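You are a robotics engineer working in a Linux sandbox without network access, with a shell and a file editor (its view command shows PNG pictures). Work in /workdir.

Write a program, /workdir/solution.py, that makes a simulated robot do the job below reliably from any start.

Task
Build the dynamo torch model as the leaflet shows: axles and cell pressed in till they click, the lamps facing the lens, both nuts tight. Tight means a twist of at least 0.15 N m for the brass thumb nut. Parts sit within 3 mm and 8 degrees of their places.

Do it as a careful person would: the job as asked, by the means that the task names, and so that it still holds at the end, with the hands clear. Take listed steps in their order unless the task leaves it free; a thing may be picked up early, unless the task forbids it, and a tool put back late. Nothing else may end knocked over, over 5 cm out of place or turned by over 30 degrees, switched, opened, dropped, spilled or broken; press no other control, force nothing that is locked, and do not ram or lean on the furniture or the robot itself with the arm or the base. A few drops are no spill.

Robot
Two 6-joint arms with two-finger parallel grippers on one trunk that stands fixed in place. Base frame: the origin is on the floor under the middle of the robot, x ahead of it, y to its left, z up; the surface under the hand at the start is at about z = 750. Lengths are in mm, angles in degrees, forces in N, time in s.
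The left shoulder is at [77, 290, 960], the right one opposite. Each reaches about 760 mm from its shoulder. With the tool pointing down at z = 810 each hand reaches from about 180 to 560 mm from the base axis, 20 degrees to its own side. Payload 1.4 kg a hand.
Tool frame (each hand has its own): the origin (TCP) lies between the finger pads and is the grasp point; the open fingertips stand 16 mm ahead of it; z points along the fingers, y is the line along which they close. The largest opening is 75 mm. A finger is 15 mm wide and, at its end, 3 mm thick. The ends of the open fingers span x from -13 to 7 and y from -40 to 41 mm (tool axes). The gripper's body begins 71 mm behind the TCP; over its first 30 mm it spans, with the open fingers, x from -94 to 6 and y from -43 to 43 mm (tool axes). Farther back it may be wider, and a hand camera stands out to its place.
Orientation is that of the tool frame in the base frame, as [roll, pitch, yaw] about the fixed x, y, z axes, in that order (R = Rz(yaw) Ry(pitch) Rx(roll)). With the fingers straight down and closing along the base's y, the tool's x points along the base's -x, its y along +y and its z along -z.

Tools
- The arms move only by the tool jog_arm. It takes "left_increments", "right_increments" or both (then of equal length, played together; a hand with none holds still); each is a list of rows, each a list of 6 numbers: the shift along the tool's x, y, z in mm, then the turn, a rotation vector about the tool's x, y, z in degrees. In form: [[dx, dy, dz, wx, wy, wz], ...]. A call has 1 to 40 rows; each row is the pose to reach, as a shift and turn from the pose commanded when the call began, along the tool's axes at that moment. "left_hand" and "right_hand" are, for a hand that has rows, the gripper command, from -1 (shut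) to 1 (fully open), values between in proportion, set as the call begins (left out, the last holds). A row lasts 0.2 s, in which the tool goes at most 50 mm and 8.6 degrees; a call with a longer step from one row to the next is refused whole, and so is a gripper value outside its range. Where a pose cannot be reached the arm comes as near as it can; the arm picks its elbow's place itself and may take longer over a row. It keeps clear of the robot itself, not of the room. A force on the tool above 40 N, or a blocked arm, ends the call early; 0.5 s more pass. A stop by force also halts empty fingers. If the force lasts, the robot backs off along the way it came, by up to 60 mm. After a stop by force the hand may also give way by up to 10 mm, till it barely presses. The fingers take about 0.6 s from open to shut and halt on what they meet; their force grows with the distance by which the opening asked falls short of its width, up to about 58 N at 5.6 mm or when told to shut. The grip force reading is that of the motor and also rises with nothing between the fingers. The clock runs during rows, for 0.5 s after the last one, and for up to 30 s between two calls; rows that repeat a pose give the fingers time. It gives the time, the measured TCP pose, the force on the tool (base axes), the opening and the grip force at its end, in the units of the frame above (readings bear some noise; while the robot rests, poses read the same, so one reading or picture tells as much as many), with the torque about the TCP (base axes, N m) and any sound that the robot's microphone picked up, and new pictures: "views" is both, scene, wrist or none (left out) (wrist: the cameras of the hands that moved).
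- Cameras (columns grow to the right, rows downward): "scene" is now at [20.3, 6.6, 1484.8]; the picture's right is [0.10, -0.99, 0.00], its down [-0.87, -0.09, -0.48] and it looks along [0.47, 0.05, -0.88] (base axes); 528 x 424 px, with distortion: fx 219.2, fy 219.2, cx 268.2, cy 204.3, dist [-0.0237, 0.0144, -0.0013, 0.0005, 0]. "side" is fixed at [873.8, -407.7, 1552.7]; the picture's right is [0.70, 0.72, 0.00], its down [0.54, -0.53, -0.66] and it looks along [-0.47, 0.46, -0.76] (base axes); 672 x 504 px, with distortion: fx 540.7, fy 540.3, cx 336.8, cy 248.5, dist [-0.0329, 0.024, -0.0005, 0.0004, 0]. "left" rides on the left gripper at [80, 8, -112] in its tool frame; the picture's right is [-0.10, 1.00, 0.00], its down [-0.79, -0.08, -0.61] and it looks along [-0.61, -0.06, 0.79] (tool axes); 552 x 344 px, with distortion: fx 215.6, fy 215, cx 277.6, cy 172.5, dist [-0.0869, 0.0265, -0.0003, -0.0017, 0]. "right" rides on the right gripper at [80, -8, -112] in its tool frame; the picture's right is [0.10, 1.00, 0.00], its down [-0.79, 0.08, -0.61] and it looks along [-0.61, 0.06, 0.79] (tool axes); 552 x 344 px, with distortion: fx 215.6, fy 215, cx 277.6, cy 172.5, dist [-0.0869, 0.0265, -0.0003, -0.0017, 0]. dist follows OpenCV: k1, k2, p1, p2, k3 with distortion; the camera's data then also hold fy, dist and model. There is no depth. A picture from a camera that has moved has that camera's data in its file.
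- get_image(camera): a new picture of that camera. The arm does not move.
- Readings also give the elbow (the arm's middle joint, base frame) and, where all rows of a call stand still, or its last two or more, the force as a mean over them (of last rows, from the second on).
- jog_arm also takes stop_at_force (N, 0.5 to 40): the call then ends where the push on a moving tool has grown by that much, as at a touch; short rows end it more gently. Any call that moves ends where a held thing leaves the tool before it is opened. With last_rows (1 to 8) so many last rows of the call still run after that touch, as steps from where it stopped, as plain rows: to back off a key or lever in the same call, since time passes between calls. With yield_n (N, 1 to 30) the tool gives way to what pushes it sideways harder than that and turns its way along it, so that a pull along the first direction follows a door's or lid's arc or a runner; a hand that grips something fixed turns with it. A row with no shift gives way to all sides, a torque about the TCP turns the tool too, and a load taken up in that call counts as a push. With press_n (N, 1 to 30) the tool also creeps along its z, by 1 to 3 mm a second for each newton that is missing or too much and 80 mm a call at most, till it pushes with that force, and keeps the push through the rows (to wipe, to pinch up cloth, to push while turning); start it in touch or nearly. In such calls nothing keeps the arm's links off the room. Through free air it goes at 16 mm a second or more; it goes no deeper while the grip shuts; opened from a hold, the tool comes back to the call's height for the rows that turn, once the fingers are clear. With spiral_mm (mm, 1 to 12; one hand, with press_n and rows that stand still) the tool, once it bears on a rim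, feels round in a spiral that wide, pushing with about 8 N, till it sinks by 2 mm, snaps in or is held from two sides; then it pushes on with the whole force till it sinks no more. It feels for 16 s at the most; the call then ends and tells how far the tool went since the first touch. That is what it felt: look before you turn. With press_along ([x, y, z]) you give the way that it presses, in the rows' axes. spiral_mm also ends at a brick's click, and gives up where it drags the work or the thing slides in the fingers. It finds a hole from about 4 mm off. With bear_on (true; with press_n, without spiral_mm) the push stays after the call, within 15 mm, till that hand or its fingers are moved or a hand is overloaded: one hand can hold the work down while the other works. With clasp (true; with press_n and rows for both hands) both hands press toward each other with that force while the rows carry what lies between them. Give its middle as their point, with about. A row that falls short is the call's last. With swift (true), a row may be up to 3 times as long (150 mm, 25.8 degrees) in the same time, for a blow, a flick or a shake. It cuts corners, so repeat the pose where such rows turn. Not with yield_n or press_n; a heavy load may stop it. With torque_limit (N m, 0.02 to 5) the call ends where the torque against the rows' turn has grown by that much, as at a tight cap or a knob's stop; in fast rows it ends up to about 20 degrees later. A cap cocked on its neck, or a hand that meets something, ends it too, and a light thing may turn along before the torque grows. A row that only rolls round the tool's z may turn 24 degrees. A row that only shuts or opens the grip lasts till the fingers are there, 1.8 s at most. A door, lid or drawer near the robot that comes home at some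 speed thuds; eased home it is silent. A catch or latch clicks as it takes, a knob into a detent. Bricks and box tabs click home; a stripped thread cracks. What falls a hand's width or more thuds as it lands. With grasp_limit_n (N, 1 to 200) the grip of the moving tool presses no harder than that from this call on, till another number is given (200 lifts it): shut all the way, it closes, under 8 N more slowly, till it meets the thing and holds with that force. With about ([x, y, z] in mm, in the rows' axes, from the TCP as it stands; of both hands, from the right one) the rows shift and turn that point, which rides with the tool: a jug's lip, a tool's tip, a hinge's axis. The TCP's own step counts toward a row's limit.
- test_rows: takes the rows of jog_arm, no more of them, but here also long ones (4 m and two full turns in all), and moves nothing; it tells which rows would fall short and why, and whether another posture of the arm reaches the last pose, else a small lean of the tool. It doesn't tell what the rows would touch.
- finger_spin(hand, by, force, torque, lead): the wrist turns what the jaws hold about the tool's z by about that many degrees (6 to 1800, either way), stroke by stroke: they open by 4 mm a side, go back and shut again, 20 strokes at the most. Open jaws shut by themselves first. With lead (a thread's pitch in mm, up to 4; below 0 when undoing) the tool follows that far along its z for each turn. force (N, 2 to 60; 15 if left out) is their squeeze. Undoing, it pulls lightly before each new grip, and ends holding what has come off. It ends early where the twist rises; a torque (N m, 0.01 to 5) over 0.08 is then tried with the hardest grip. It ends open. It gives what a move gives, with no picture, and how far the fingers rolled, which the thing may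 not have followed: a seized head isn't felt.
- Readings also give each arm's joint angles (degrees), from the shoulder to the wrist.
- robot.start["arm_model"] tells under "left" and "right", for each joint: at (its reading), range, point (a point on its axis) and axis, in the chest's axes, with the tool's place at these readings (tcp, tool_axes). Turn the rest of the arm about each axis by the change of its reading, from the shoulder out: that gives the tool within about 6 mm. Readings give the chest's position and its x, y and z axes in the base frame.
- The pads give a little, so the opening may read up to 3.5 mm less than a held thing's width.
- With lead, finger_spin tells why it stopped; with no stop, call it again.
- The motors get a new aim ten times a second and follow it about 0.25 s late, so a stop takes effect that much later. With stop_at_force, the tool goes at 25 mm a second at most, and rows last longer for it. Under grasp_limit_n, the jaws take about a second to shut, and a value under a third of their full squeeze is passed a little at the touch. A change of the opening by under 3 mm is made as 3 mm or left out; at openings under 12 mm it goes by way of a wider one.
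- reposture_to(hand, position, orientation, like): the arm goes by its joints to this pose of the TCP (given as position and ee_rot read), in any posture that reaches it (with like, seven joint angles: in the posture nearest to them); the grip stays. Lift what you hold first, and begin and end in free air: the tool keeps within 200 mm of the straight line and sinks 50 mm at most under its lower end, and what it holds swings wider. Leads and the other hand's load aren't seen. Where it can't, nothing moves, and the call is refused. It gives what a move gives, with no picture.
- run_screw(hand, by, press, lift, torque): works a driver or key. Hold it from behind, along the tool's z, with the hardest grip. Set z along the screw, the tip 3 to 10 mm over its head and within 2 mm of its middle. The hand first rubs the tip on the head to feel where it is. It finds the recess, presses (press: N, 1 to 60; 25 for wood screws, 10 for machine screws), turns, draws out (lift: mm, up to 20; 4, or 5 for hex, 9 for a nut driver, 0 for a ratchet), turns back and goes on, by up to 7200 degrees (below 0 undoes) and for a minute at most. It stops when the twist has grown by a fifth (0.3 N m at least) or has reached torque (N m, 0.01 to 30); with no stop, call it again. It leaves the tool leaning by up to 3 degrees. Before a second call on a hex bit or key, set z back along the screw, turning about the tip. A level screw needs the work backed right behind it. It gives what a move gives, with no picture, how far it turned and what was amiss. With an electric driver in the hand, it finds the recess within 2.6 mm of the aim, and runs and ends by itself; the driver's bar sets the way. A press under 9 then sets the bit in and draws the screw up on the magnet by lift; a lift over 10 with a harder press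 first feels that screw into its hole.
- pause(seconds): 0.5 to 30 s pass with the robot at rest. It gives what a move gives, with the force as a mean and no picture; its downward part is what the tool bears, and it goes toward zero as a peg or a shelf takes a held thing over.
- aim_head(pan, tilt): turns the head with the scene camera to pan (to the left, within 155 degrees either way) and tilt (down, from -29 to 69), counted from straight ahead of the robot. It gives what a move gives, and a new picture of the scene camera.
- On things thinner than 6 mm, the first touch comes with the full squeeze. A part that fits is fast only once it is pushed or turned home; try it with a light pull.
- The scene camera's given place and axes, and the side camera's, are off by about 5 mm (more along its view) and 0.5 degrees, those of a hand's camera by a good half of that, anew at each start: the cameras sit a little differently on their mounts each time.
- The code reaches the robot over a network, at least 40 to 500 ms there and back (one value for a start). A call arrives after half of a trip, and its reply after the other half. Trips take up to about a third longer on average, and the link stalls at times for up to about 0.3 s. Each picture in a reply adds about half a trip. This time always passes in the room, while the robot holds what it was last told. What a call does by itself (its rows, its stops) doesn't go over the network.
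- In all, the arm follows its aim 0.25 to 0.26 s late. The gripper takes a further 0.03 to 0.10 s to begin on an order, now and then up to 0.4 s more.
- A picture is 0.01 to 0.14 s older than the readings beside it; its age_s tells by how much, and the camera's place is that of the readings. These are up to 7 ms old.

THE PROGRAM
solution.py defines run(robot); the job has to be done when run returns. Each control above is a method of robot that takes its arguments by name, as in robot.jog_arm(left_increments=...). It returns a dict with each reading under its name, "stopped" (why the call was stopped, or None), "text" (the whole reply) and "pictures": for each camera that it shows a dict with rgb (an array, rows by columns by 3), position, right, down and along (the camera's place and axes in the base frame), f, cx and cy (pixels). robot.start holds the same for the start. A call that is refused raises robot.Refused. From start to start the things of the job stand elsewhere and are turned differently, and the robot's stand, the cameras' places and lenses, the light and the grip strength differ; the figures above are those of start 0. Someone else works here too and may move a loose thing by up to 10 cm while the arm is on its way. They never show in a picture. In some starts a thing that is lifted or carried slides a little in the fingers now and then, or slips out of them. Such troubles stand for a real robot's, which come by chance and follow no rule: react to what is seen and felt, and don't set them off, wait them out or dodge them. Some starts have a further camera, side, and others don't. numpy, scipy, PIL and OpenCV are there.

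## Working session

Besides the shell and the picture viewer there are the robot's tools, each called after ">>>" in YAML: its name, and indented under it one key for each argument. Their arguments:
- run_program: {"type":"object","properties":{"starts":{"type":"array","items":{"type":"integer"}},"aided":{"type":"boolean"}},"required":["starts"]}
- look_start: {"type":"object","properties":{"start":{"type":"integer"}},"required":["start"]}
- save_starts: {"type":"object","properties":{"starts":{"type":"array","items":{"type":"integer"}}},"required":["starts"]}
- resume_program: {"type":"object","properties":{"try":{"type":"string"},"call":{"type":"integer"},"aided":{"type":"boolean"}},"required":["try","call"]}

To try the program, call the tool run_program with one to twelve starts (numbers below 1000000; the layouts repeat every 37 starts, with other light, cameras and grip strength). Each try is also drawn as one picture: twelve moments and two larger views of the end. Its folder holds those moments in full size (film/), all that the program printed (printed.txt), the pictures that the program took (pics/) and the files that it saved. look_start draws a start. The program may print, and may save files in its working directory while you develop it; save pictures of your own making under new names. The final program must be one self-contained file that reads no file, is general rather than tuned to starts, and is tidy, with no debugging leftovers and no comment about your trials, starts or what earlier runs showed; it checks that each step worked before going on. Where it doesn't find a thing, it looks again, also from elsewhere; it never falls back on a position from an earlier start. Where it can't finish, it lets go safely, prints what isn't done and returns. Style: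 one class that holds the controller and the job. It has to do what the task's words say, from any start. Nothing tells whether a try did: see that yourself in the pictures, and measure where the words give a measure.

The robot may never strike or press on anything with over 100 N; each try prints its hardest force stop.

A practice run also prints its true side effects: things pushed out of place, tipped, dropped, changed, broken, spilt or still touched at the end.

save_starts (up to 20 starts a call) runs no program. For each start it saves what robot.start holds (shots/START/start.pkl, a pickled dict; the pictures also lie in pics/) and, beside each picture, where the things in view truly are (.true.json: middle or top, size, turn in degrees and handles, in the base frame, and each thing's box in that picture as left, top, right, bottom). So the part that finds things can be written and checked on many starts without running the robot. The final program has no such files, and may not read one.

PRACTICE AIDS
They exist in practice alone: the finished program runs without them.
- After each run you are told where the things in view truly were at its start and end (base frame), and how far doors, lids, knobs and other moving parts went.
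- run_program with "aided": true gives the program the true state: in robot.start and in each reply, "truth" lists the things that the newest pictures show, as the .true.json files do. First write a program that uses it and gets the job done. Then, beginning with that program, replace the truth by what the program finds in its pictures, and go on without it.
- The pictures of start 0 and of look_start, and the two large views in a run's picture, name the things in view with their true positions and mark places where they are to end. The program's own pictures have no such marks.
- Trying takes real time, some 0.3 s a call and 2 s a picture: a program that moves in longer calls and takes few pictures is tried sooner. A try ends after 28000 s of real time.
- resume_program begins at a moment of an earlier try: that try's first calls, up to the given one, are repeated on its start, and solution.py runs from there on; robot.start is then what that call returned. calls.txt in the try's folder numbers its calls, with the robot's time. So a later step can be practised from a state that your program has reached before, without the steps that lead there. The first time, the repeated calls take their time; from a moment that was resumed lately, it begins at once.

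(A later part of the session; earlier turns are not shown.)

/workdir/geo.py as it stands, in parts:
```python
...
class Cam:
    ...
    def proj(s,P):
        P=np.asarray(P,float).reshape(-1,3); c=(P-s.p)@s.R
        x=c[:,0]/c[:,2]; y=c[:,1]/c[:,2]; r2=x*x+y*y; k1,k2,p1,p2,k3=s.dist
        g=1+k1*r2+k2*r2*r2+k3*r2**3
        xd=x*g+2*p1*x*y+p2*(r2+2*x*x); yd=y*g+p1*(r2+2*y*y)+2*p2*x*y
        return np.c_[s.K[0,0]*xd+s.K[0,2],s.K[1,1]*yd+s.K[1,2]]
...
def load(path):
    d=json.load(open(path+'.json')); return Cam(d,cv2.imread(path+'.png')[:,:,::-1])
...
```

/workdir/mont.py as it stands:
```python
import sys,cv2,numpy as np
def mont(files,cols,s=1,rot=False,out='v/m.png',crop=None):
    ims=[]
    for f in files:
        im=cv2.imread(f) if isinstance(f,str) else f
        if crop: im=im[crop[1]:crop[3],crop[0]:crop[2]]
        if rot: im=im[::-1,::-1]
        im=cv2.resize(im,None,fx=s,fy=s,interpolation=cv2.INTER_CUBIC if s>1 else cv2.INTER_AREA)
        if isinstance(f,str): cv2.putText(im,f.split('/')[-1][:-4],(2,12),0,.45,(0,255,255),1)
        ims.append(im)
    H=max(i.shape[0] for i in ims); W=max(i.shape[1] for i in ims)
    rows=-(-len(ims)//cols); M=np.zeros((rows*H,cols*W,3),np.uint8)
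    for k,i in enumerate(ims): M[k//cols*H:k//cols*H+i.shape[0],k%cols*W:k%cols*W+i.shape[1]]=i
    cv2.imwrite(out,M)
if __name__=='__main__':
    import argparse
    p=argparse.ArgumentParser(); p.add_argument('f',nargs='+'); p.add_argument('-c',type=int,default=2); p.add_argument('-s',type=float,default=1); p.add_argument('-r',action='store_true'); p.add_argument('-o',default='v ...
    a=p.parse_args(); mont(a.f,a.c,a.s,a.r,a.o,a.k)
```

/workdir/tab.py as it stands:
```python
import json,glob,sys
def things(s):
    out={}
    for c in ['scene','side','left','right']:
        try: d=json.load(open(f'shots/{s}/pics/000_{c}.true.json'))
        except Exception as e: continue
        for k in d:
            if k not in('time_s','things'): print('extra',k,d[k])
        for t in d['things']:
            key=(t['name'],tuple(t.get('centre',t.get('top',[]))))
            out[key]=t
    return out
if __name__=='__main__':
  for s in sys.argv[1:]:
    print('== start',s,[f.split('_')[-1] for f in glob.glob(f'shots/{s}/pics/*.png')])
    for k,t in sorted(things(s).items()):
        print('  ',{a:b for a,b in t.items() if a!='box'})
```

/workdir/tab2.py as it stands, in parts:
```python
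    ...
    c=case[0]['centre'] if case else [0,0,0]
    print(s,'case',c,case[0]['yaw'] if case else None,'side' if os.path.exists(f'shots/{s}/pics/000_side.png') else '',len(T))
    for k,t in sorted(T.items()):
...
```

>>> run_program:
  starts: [1]
  aided: true

```text
start 1: the program ran to its end; ended at 153 s after 75 calls; force stops 0; side effects: none; picture: runs/007_start1/film.png
truly, at the start (base frame, mm): torch model case middle [355.0, 145.0, 805.0], turned -90.0 degrees; toothed lever middle [275.0, 398.0, 765.0], turned -69.0 degrees; black pinion middle [162.0, 489.0, 761.0], turned -84.0 degrees; copper coil middle [392.0, 360.0, 766.0], turned -90.0 degrees; model flywheel middle [497.0, 295.0, 766.0], turned 89.0 degrees; short white pinion middle [380.0, 432.0, 767.0], turned -63.0 degrees; yellow gear middle [504.0, 418.0, 769.0], turned 55.0 degrees; red switch block middle [216.0, -1.0, 770.0], turned -126.0 degrees; lamp board middle [357.0, -46.0, 780.0], turned -99.0 degrees; model reflector middle [513.0, -260.0, 760.0], turned -79.0 degrees; model lens middle [337.0, -195.0, 780.0], turned -90.0 degrees; spacer sleeve middle [285.0, -103.0, 784.0], turned 24.0 degrees; spacer sleeve middle [278.0, -197.0, 784.0], turned 131.0 degrees; clear cover middle [492.0, 145.0, 776.0], turned -90.0 degrees; steel axle middle [487.0, -70.0, 787.0], turned -90.0 degrees; steel axle middle [487.0, -125.0, 787.0], turned -90.0 degrees
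truly, at the end (base frame, mm): torch model case middle [355.0, 145.0, 805.0], turned -90.0 degrees; toothed lever middle [275.0, 398.0, 765.0], turned -69.0 degrees; black pinion middle [162.0, 489.0, 761.0], turned -84.0 degrees; copper coil middle [392.0, 360.0, 766.0], turned -90.0 degrees; model flywheel middle [497.0, 295.0, 766.0], turned 89.0 degrees; short white pinion middle [380.0, 432.0, 767.0], turned -63.0 degrees; yellow gear middle [504.0, 418.0, 769.0], turned 55.0 degrees; red switch block middle [216.0, -1.0, 770.0], turned -126.0 degrees; lamp board middle [357.0, -46.0, 780.0], turned -99.0 degrees; model reflector middle [513.0, -260.0, 760.0], turned -79.0 degrees; model lens middle [337.0, -195.0, 780.0], turned -90.0 degrees; spacer sleeve middle [285.0, -103.0, 784.0], turned 24.0 degrees; spacer sleeve middle [278.0, -197.0, 784.0], turned 131.0 degrees; clear cover middle [492.0, 145.0, 776.0], turned -90.0 degrees; steel axle middle [487.0, -70.0, 787.0], turned -90.0 degrees; steel axle middle [487.0, -125.0, 787.0], turned -90.0 degrees
512.15  82.   890.  ] [23.67 76.32  3.   87.   89.93 23.92] 26.527667748744097
unreachable left [512.15  82.   830.45] [23.7  81.74  5.58 87.   89.97 23.81] 13.431436629387798
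unreachable left [512.1 192.2 890. ] [12.25 67.43 20.23 87.   89.99 12.25] 26.580841060700976
left [179. 502. 817.] err [1.8 0.4 1.8] [ 0.4  0.  -0.2] F [-0.2, -0.5, 0.6] None t 77.3 wall 1.4
left [163. 511. 817.] err [-0.6 -0.6 -0.9] [-0.2  0.2 -0. ] F [0.0, -0.9, -0.3] None t 80.3 wall 2.3
left [300. 300. 985.] err [-0.7  0.4  0.7] [-0.1 -0.   0.3] F [-1.3, 0.1, -0.4] None t 84.8 wall 2.5
left [300. 400. 985.] err [-0.7 -0.3 -0.3] [0.2 0.1 0.1] F [-0.4, -0.4, -0.3] None t 86.8 wall 1.3
right [233.   7. 837.] err [-0.2  1.4  2.7] [ 0.6  0.3 -0. ] F [-0.1, 0.0, 1.1] None t 92.2 wall 1.5
right [374. -38. 852.] err [0.7 1.5 1.4] [ 0.4 -0.1 -0.1] F [0.4, 0.3, 0.7] None t 96.8 wall 1.4
right [302. -95. 862.] err [-0.1  1.2  1.8] [ 0.3 -0.1  0. ] F [0.0, 0.3, 0.0] None t 101.0 wall 1.3
right [ 354. -187.  852.] err [-0.   0.1  1.8] [-0.  -0.3 -0.1] F [-0.1, -0.2, -0.7] None t 105.2 wall 1.3
unreachable right [503.73 -92.   890.  ] [23.09 66.19 23.   84.74 89.96 23.26] 53.90981198514217
unreachable right [503.73 -92.   861.84] [23.1  69.43 22.95 85.9  89.97 23.23] 34.321430011376414
unreachable right [ 529.73 -252.    890.  ] [ 5.35 69.93 15.05 87.   89.99  5.38] 34.66511674735853
right [ 530. -252.  832.] err [-2.4  0.3 -1. ] [-0.4  0.2  0. ] F [0.0, 0.2, 0.1] None t 110.1 wall 2.2
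unreachable right [ 527.3 -251.7  890. ] [ 5.41 69.69 15.53 87.   89.99  5.44] 35.14546741523391
right [ 217. -192.  827.] err [ 1.1  0.6 -0. ] [ 0.2 -0.2 -0.1] F [0.5, 0.1, -0.4] None t 115.0 wall 1.7
right [ 367. -282.  827.] err [1.  0.1 2.6] [-0.4 -0.3 -0. ] F [0.0, 1.0, 0.4] None t 120.2 wall 1.5
right [ 257. -122.  832.] err [2.4 1.5 1.7] [ 0.4 -0.1 -0.1] F [0.5, -0.2, 0.3] None t 125.4 wall 1.4
right [347. -45. 854.] err [1.1 0.7 2.3] [ 0.2 -0.2 -0.2] F [-0.3, 0.1, -0.3] None t 130.6 wall 1.3
right [ 327. -194.  854.] err [ 0.9 -0.3  1.3] [ 0.  -0.3  0. ] F [-0.5, -0.5, 0.9] None t 135.4 wall 1.6
right [477. -99. 864.] err [ 0.7 -0.8  1.5] [ 0.4 -0.   0.1] F [0.2, -0.5, 0.9] None t 140.0 wall 1.1
right [ 503. -259.  834.] err [ 1.9 -0.5  4.5] [-0.1 -0.3 -0.1] F [0.5, -0.2, -0.1] None t 144.6 wall 1.3
right [ 340. -289.  829.] err [ 0.8 -0.6  0.2] [-0.  -0.2  0. ] F [0.6, 0.1, 0.7] None t 149.7 wall 1.5
right [ 280. -300.  985.] err [-0.7  0.5 -0.8] [0.1 0.1 0.2] F [0.3, -0.4, -0.5] None t 152.6 wall 1.8
```

```bash
cd /workdir; head -32 runs/007_start1/printed.txt | cut -c1-110; python3 mont.py $(ls runs/007_start1/pics/*_left.png | tail -n +2 ) -r -s 1.0 -k 60 0 490 180 -c 3
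```

```text
right [ 280. -300.  985.] err [-0.5 -1.5  0.6] [-0.7 -0.1 -0. ] F [0.5, -0.3, -0.4] None t 2.7 wall 1.7
left [375. 232. 892.] err [0.3 0.5 0.9] [ 0.1 -0.4  0.1] F [0.3, -0.4, 0.8] None t 5.0 wall 1.9
left [363. 227. 892.] err [ 0.3 -0.1 -1. ] [0.1 0.5 0.3] F [1.0, -0.2, 0.3] None t 8.1 wall 2.2
left [377. 245. 892.] err [-0.7 -0.7 -0.7] [-0.1  0.3 -0.2] F [-0.7, 0.1, 0.1] None t 13.0 wall 3.3
left [375. 137. 892.] err [0.6 0.9 0.4] [-0.3 -0.2  0.2] F [0.2, 0.6, 0.0] None t 16.1 wall 2.3
left [363. 132. 892.] err [ 0.7  0.2 -0.8] [-0.   0.2  0.5] F [-0.2, 0.0, 0.1] None t 19.2 wall 2.2
left [377. 150. 892.] err [-0.4  0.2 -1.1] [0.2 0.3 0. ] F [0.3, -0.2, 0.5] None t 24.1 wall 3.1
left [375.  42. 892.] err [0.1 0.4 1.5] [-0.1 -0.2  0.3] F [-0.5, 0.6, 1.0] None t 27.2 wall 2.2
left [363.  37. 892.] err [ 0.8  0.1 -1.6] [0.  0.1 0.2] F [0.2, -0.2, 0.2] None t 30.2 wall 2.3
left [377.  55. 892.] err [-1.   0.2 -1.5] [ 0.   0.2 -0.1] F [0.9, -1.1, 0.7] None t 35.1 wall 3.0
left [341. 232. 850.] err [ 0.7 -0.6  2.2] [-0.  -0.3  0. ] F [0.1, 0.6, 0.4] None t 40.7 wall 1.5
left [341. 137. 850.] err [0.1 1.  0.5] [-0.3 -0.2 -0.1] F [0.4, 0.1, 0.7] None t 45.1 wall 1.3
left [341.  42. 850.] err [-0.3 -0.5  2.3] [-0.3 -0.1 -0.1] F [1.1, 0.4, 0.5] None t 49.5 wall 1.5
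left [295. 390. 822.] err [ 0.6 -0.2  1.9] [-0.  -0.1 -0. ] F [0.7, -1.9, 0.8] None t 55.7 wall 1.6
left [412. 372. 822.] err [1.2 1.2 2.3] [-0.1 -0.2 -0. ] F [-0.4, 0.5, 0.1] None t 60.5 wall 1.4
unreachable left [524.15 410.   890.  ] [-12.22  73.37   8.59  87.    90.01 -12.28] 13.447157620526761
left [524. 410. 822.] err [ 0.4 -2.6 -0. ] [-0.2  0.5  0.1] F [-2.5, 0.0, -0.1] None t 64.3 wall 1.7
unreachable left [524.5 407.4 890. ] [-11.93  73.27   8.78  87.    90.01 -11.99] 14.095624429005229
left [517. 287. 822.] err [-0.  -0.5 -2.9] [-0.4  0.3 -0.1] F [0.1, -0.1, -0.3] None t 67.9 wall 1.6
unreachable left [512.15 192.   890.  ] [12.27 67.51 20.08 87.   89.99 12.27] 26.962264040978084
left [512. 192. 830.] err [-0.   0.2  1.4] [-0.6  0.  -0.1] F [0.6, -0.8, 0.6] None t 71.4 wall 1.5
unreachable left [512.1 192.2 890. ] [12.25 67.43 20.23 87.   89.99 12.25] 26.580841060700976
unreachable left [512.15  82.   890.  ] [23.67 76.32  3.   87.   89.93 23.92] 26.527667748744097
unreachable left [512.15  82.   830.45] [23.7  81.74  5.58 87.   89.97 23.81] 13.431436629387798
unreachable left [512.1 192.2 890. ] [12.25 67.43 20.23 87.   89.99 12.25] 26.580841060700976
left [179. 502. 817.] err [1.8 0.4 1.8] [ 0.4  0.  -0.2] F [-0.2, -0.5, 0.6] None t 77.3 wall 1.4
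left [163. 511. 817.] err [-0.6 -0.6 -0.9] [-0.2  0.2 -0. ] F [0.0, -0.9, -0.3] None t 80.3 wall 2.3
left [300. 300. 985.] err [-0.7  0.4  0.7] [-0.1 -0.   0.3] F [-1.3, 0.1, -0.4] None t 84.8 wall 2.5
left [300. 400. 985.] err [-0.7 -0.3 -0.3] [0.2 0.1 0.1] F [-0.4, -0.4, -0.3] None t 86.8 wall 1.3
right [233.   7. 837.] err [-0.2  1.4  2.7] [ 0.6  0.3 -0. ] F [-0.1, 0.0, 1.1] None t 92.2 wall 1.5
right [374. -38. 852.] err [0.7 1.5 1.4] [ 0.4 -0.1 -0.1] F [0.4, 0.3, 0.7] None t 96.8 wall 1.4
right [302. -95. 862.] err [-0.1  1.2  1.8] [ 0.3 -0.1  0. ] F [0.0, 0.3, 0.0] None t 101.0 wall 1.3
```

View /workdir/v/m.png

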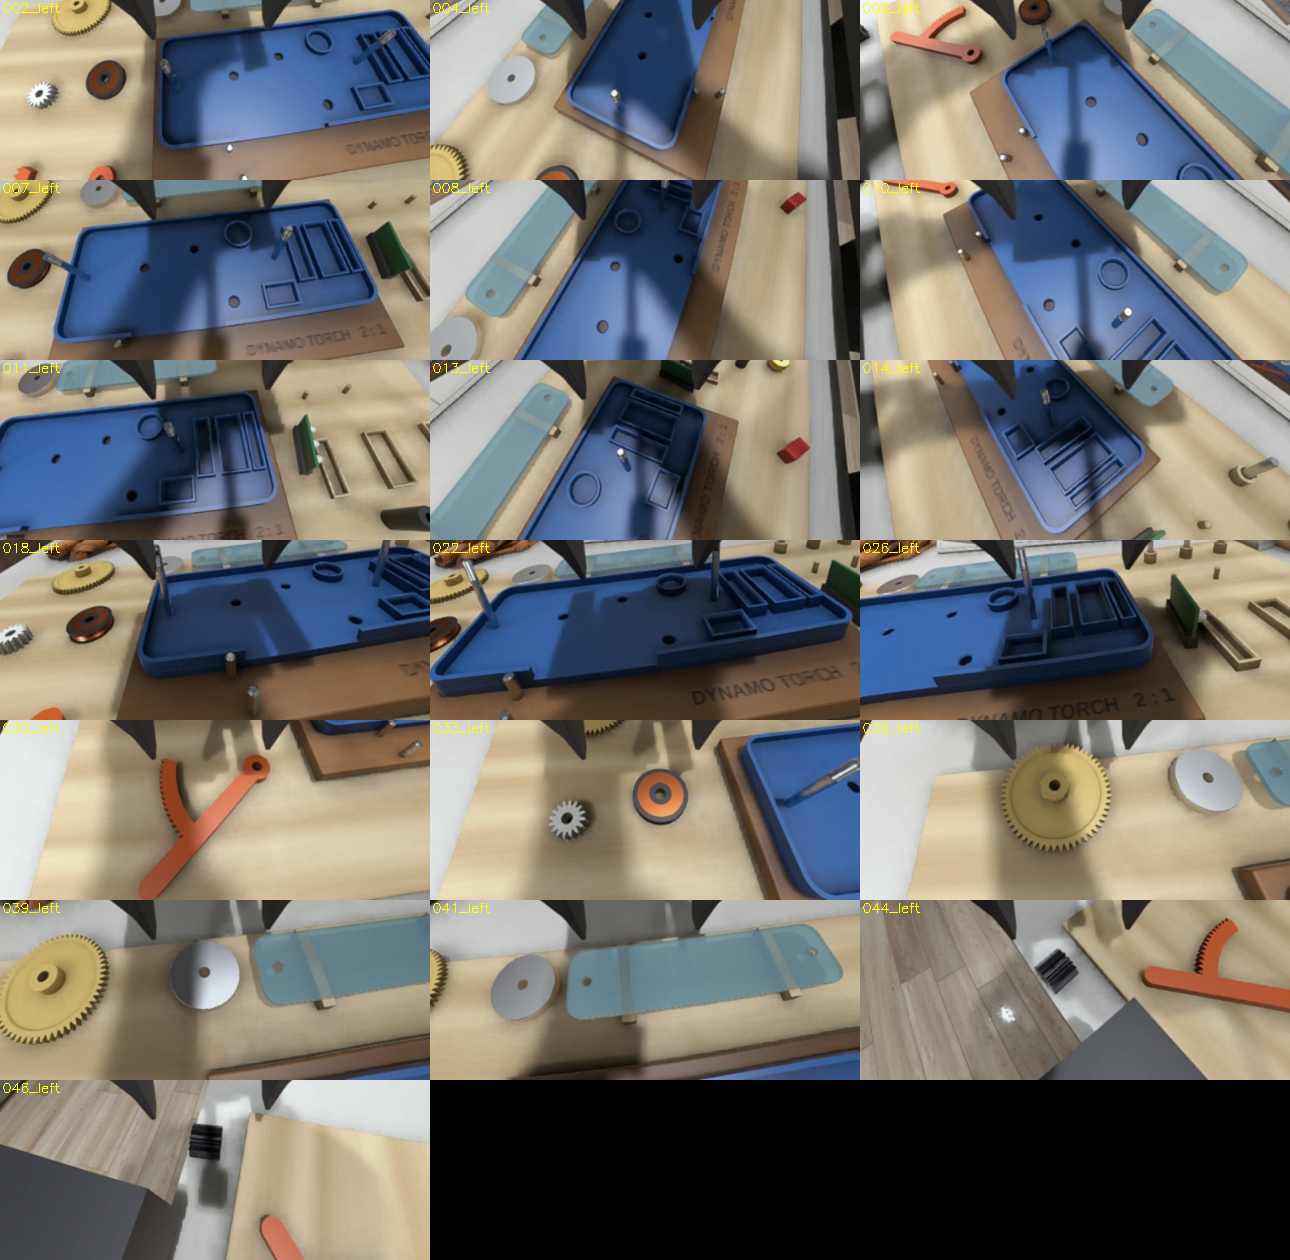

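```bash
cd /workdir; python3 mont.py $(ls runs/007_start1/pics/*_right.png | tail -n +2 ) -r -s 1.7 -k 140 0 420 170 -c 3
```

```text
(no output)
```

View /workdir/v/m.png

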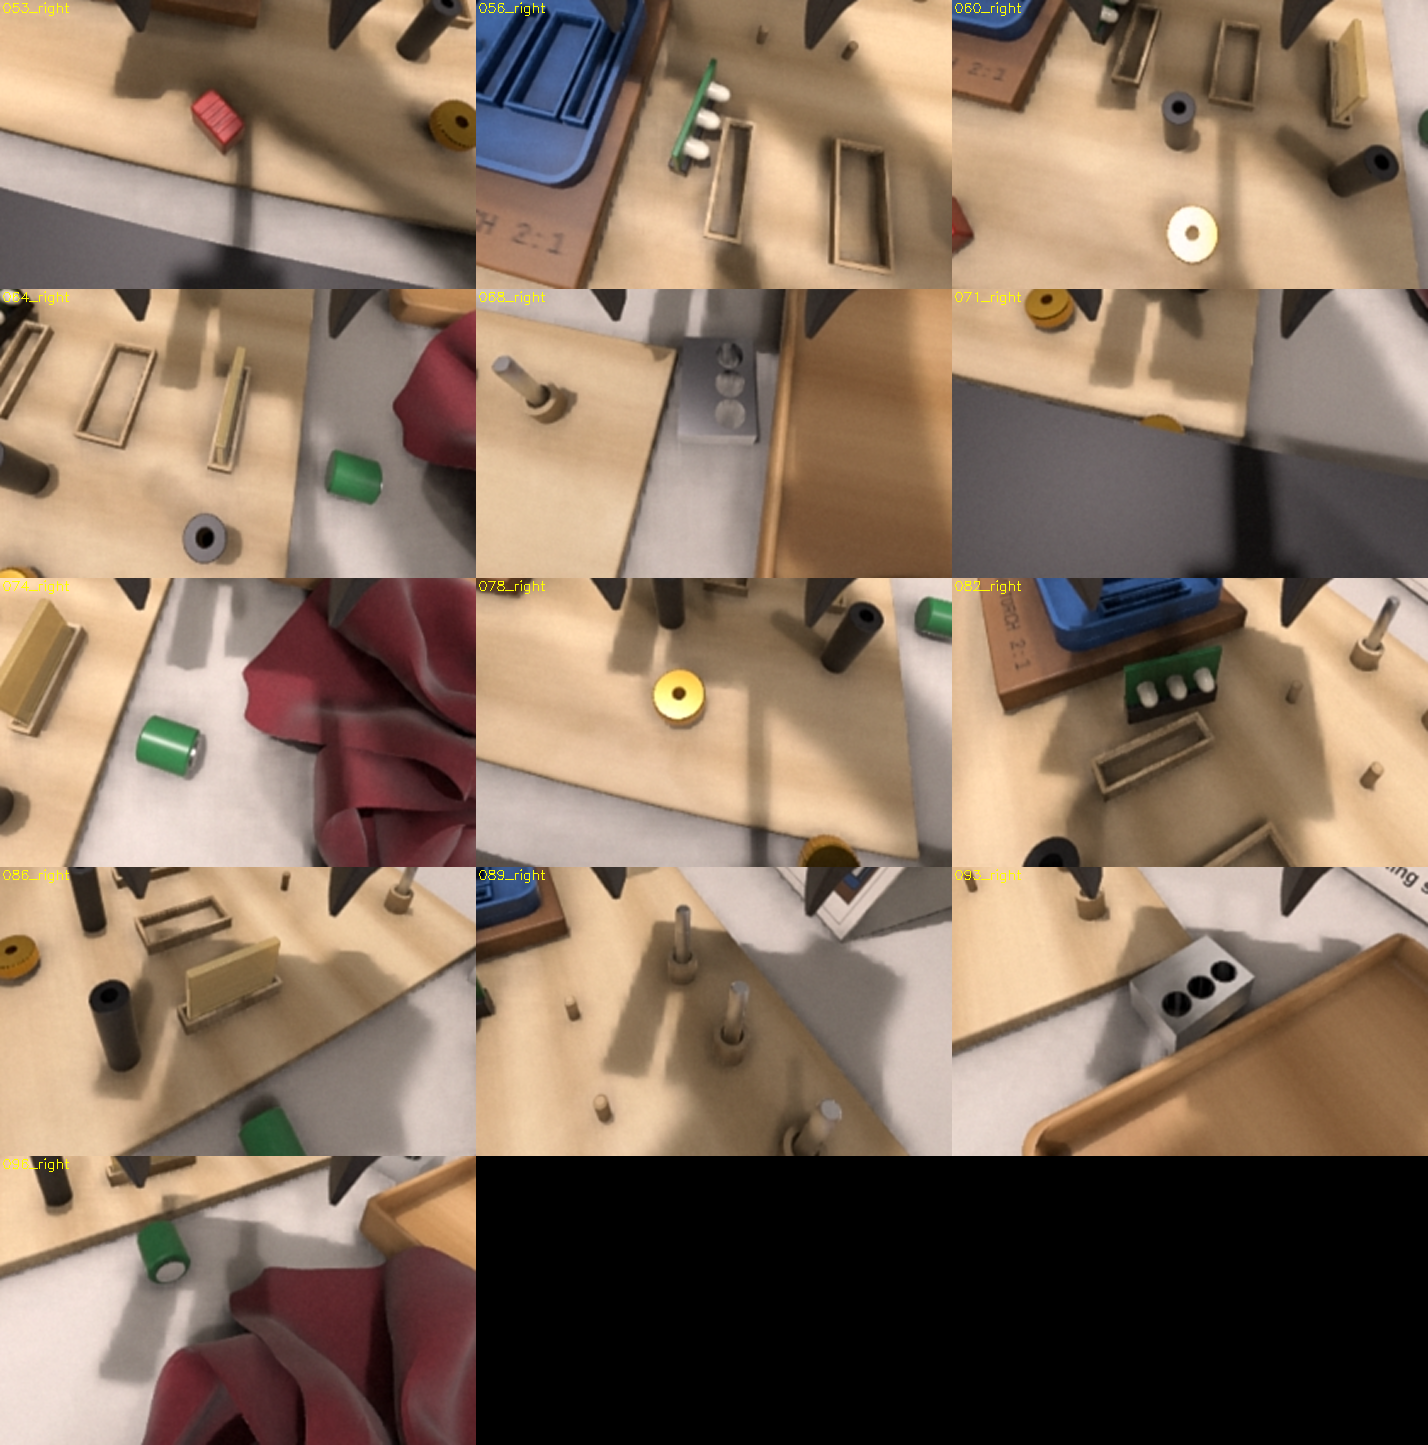

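```bash
cd /workdir; cat > rect.py <<'E'
from geo import *
from tab import things
from mont import mont
import sys
def ortho(c,x0,x1,y0,y1,z,s):
    xs=np.arange(x1,x0,-1/s); ys=np.arange(y1,y0,-1/s)
    X,Y=np.meshgrid(xs,ys,indexing='ij'); uv=c.proj(np.c_[X.ravel(),Y.ravel(),np.full(X.size,z)]).reshape(*X.shape,2).astype(np.float32)
    return cv2.remap(np.ascontiguousarray(c.rgb[:,:,::-1]),uv[...,0],uv[...,1],cv2.INTER_CUBIC)
if __name__=='__main__':
  for k,ss in enumerate((range(0,12),range(12,24),range(24,37))):
    ims=[]
    for s in ss:
        L=[t for t in things(s).values() if t['name']=='model lens'][0]['centre']; bx,by=L[0]+18,L[1]+340
        im=ortho(load(f'shots/{s}/pics/000_side'),bx-240,bx+240,by-480,by+460,765,.72 if k<3 else .7)
        cv2.putText(im,f'{s} {bx:.0f},{by:.0f}',(2,14),0,.5,(0,255,255),2); ims.append(im)
    mont(ims,3 ,out=f'v/o{k}.png')
E
python3 rect.py
```

```text
(no output)
```

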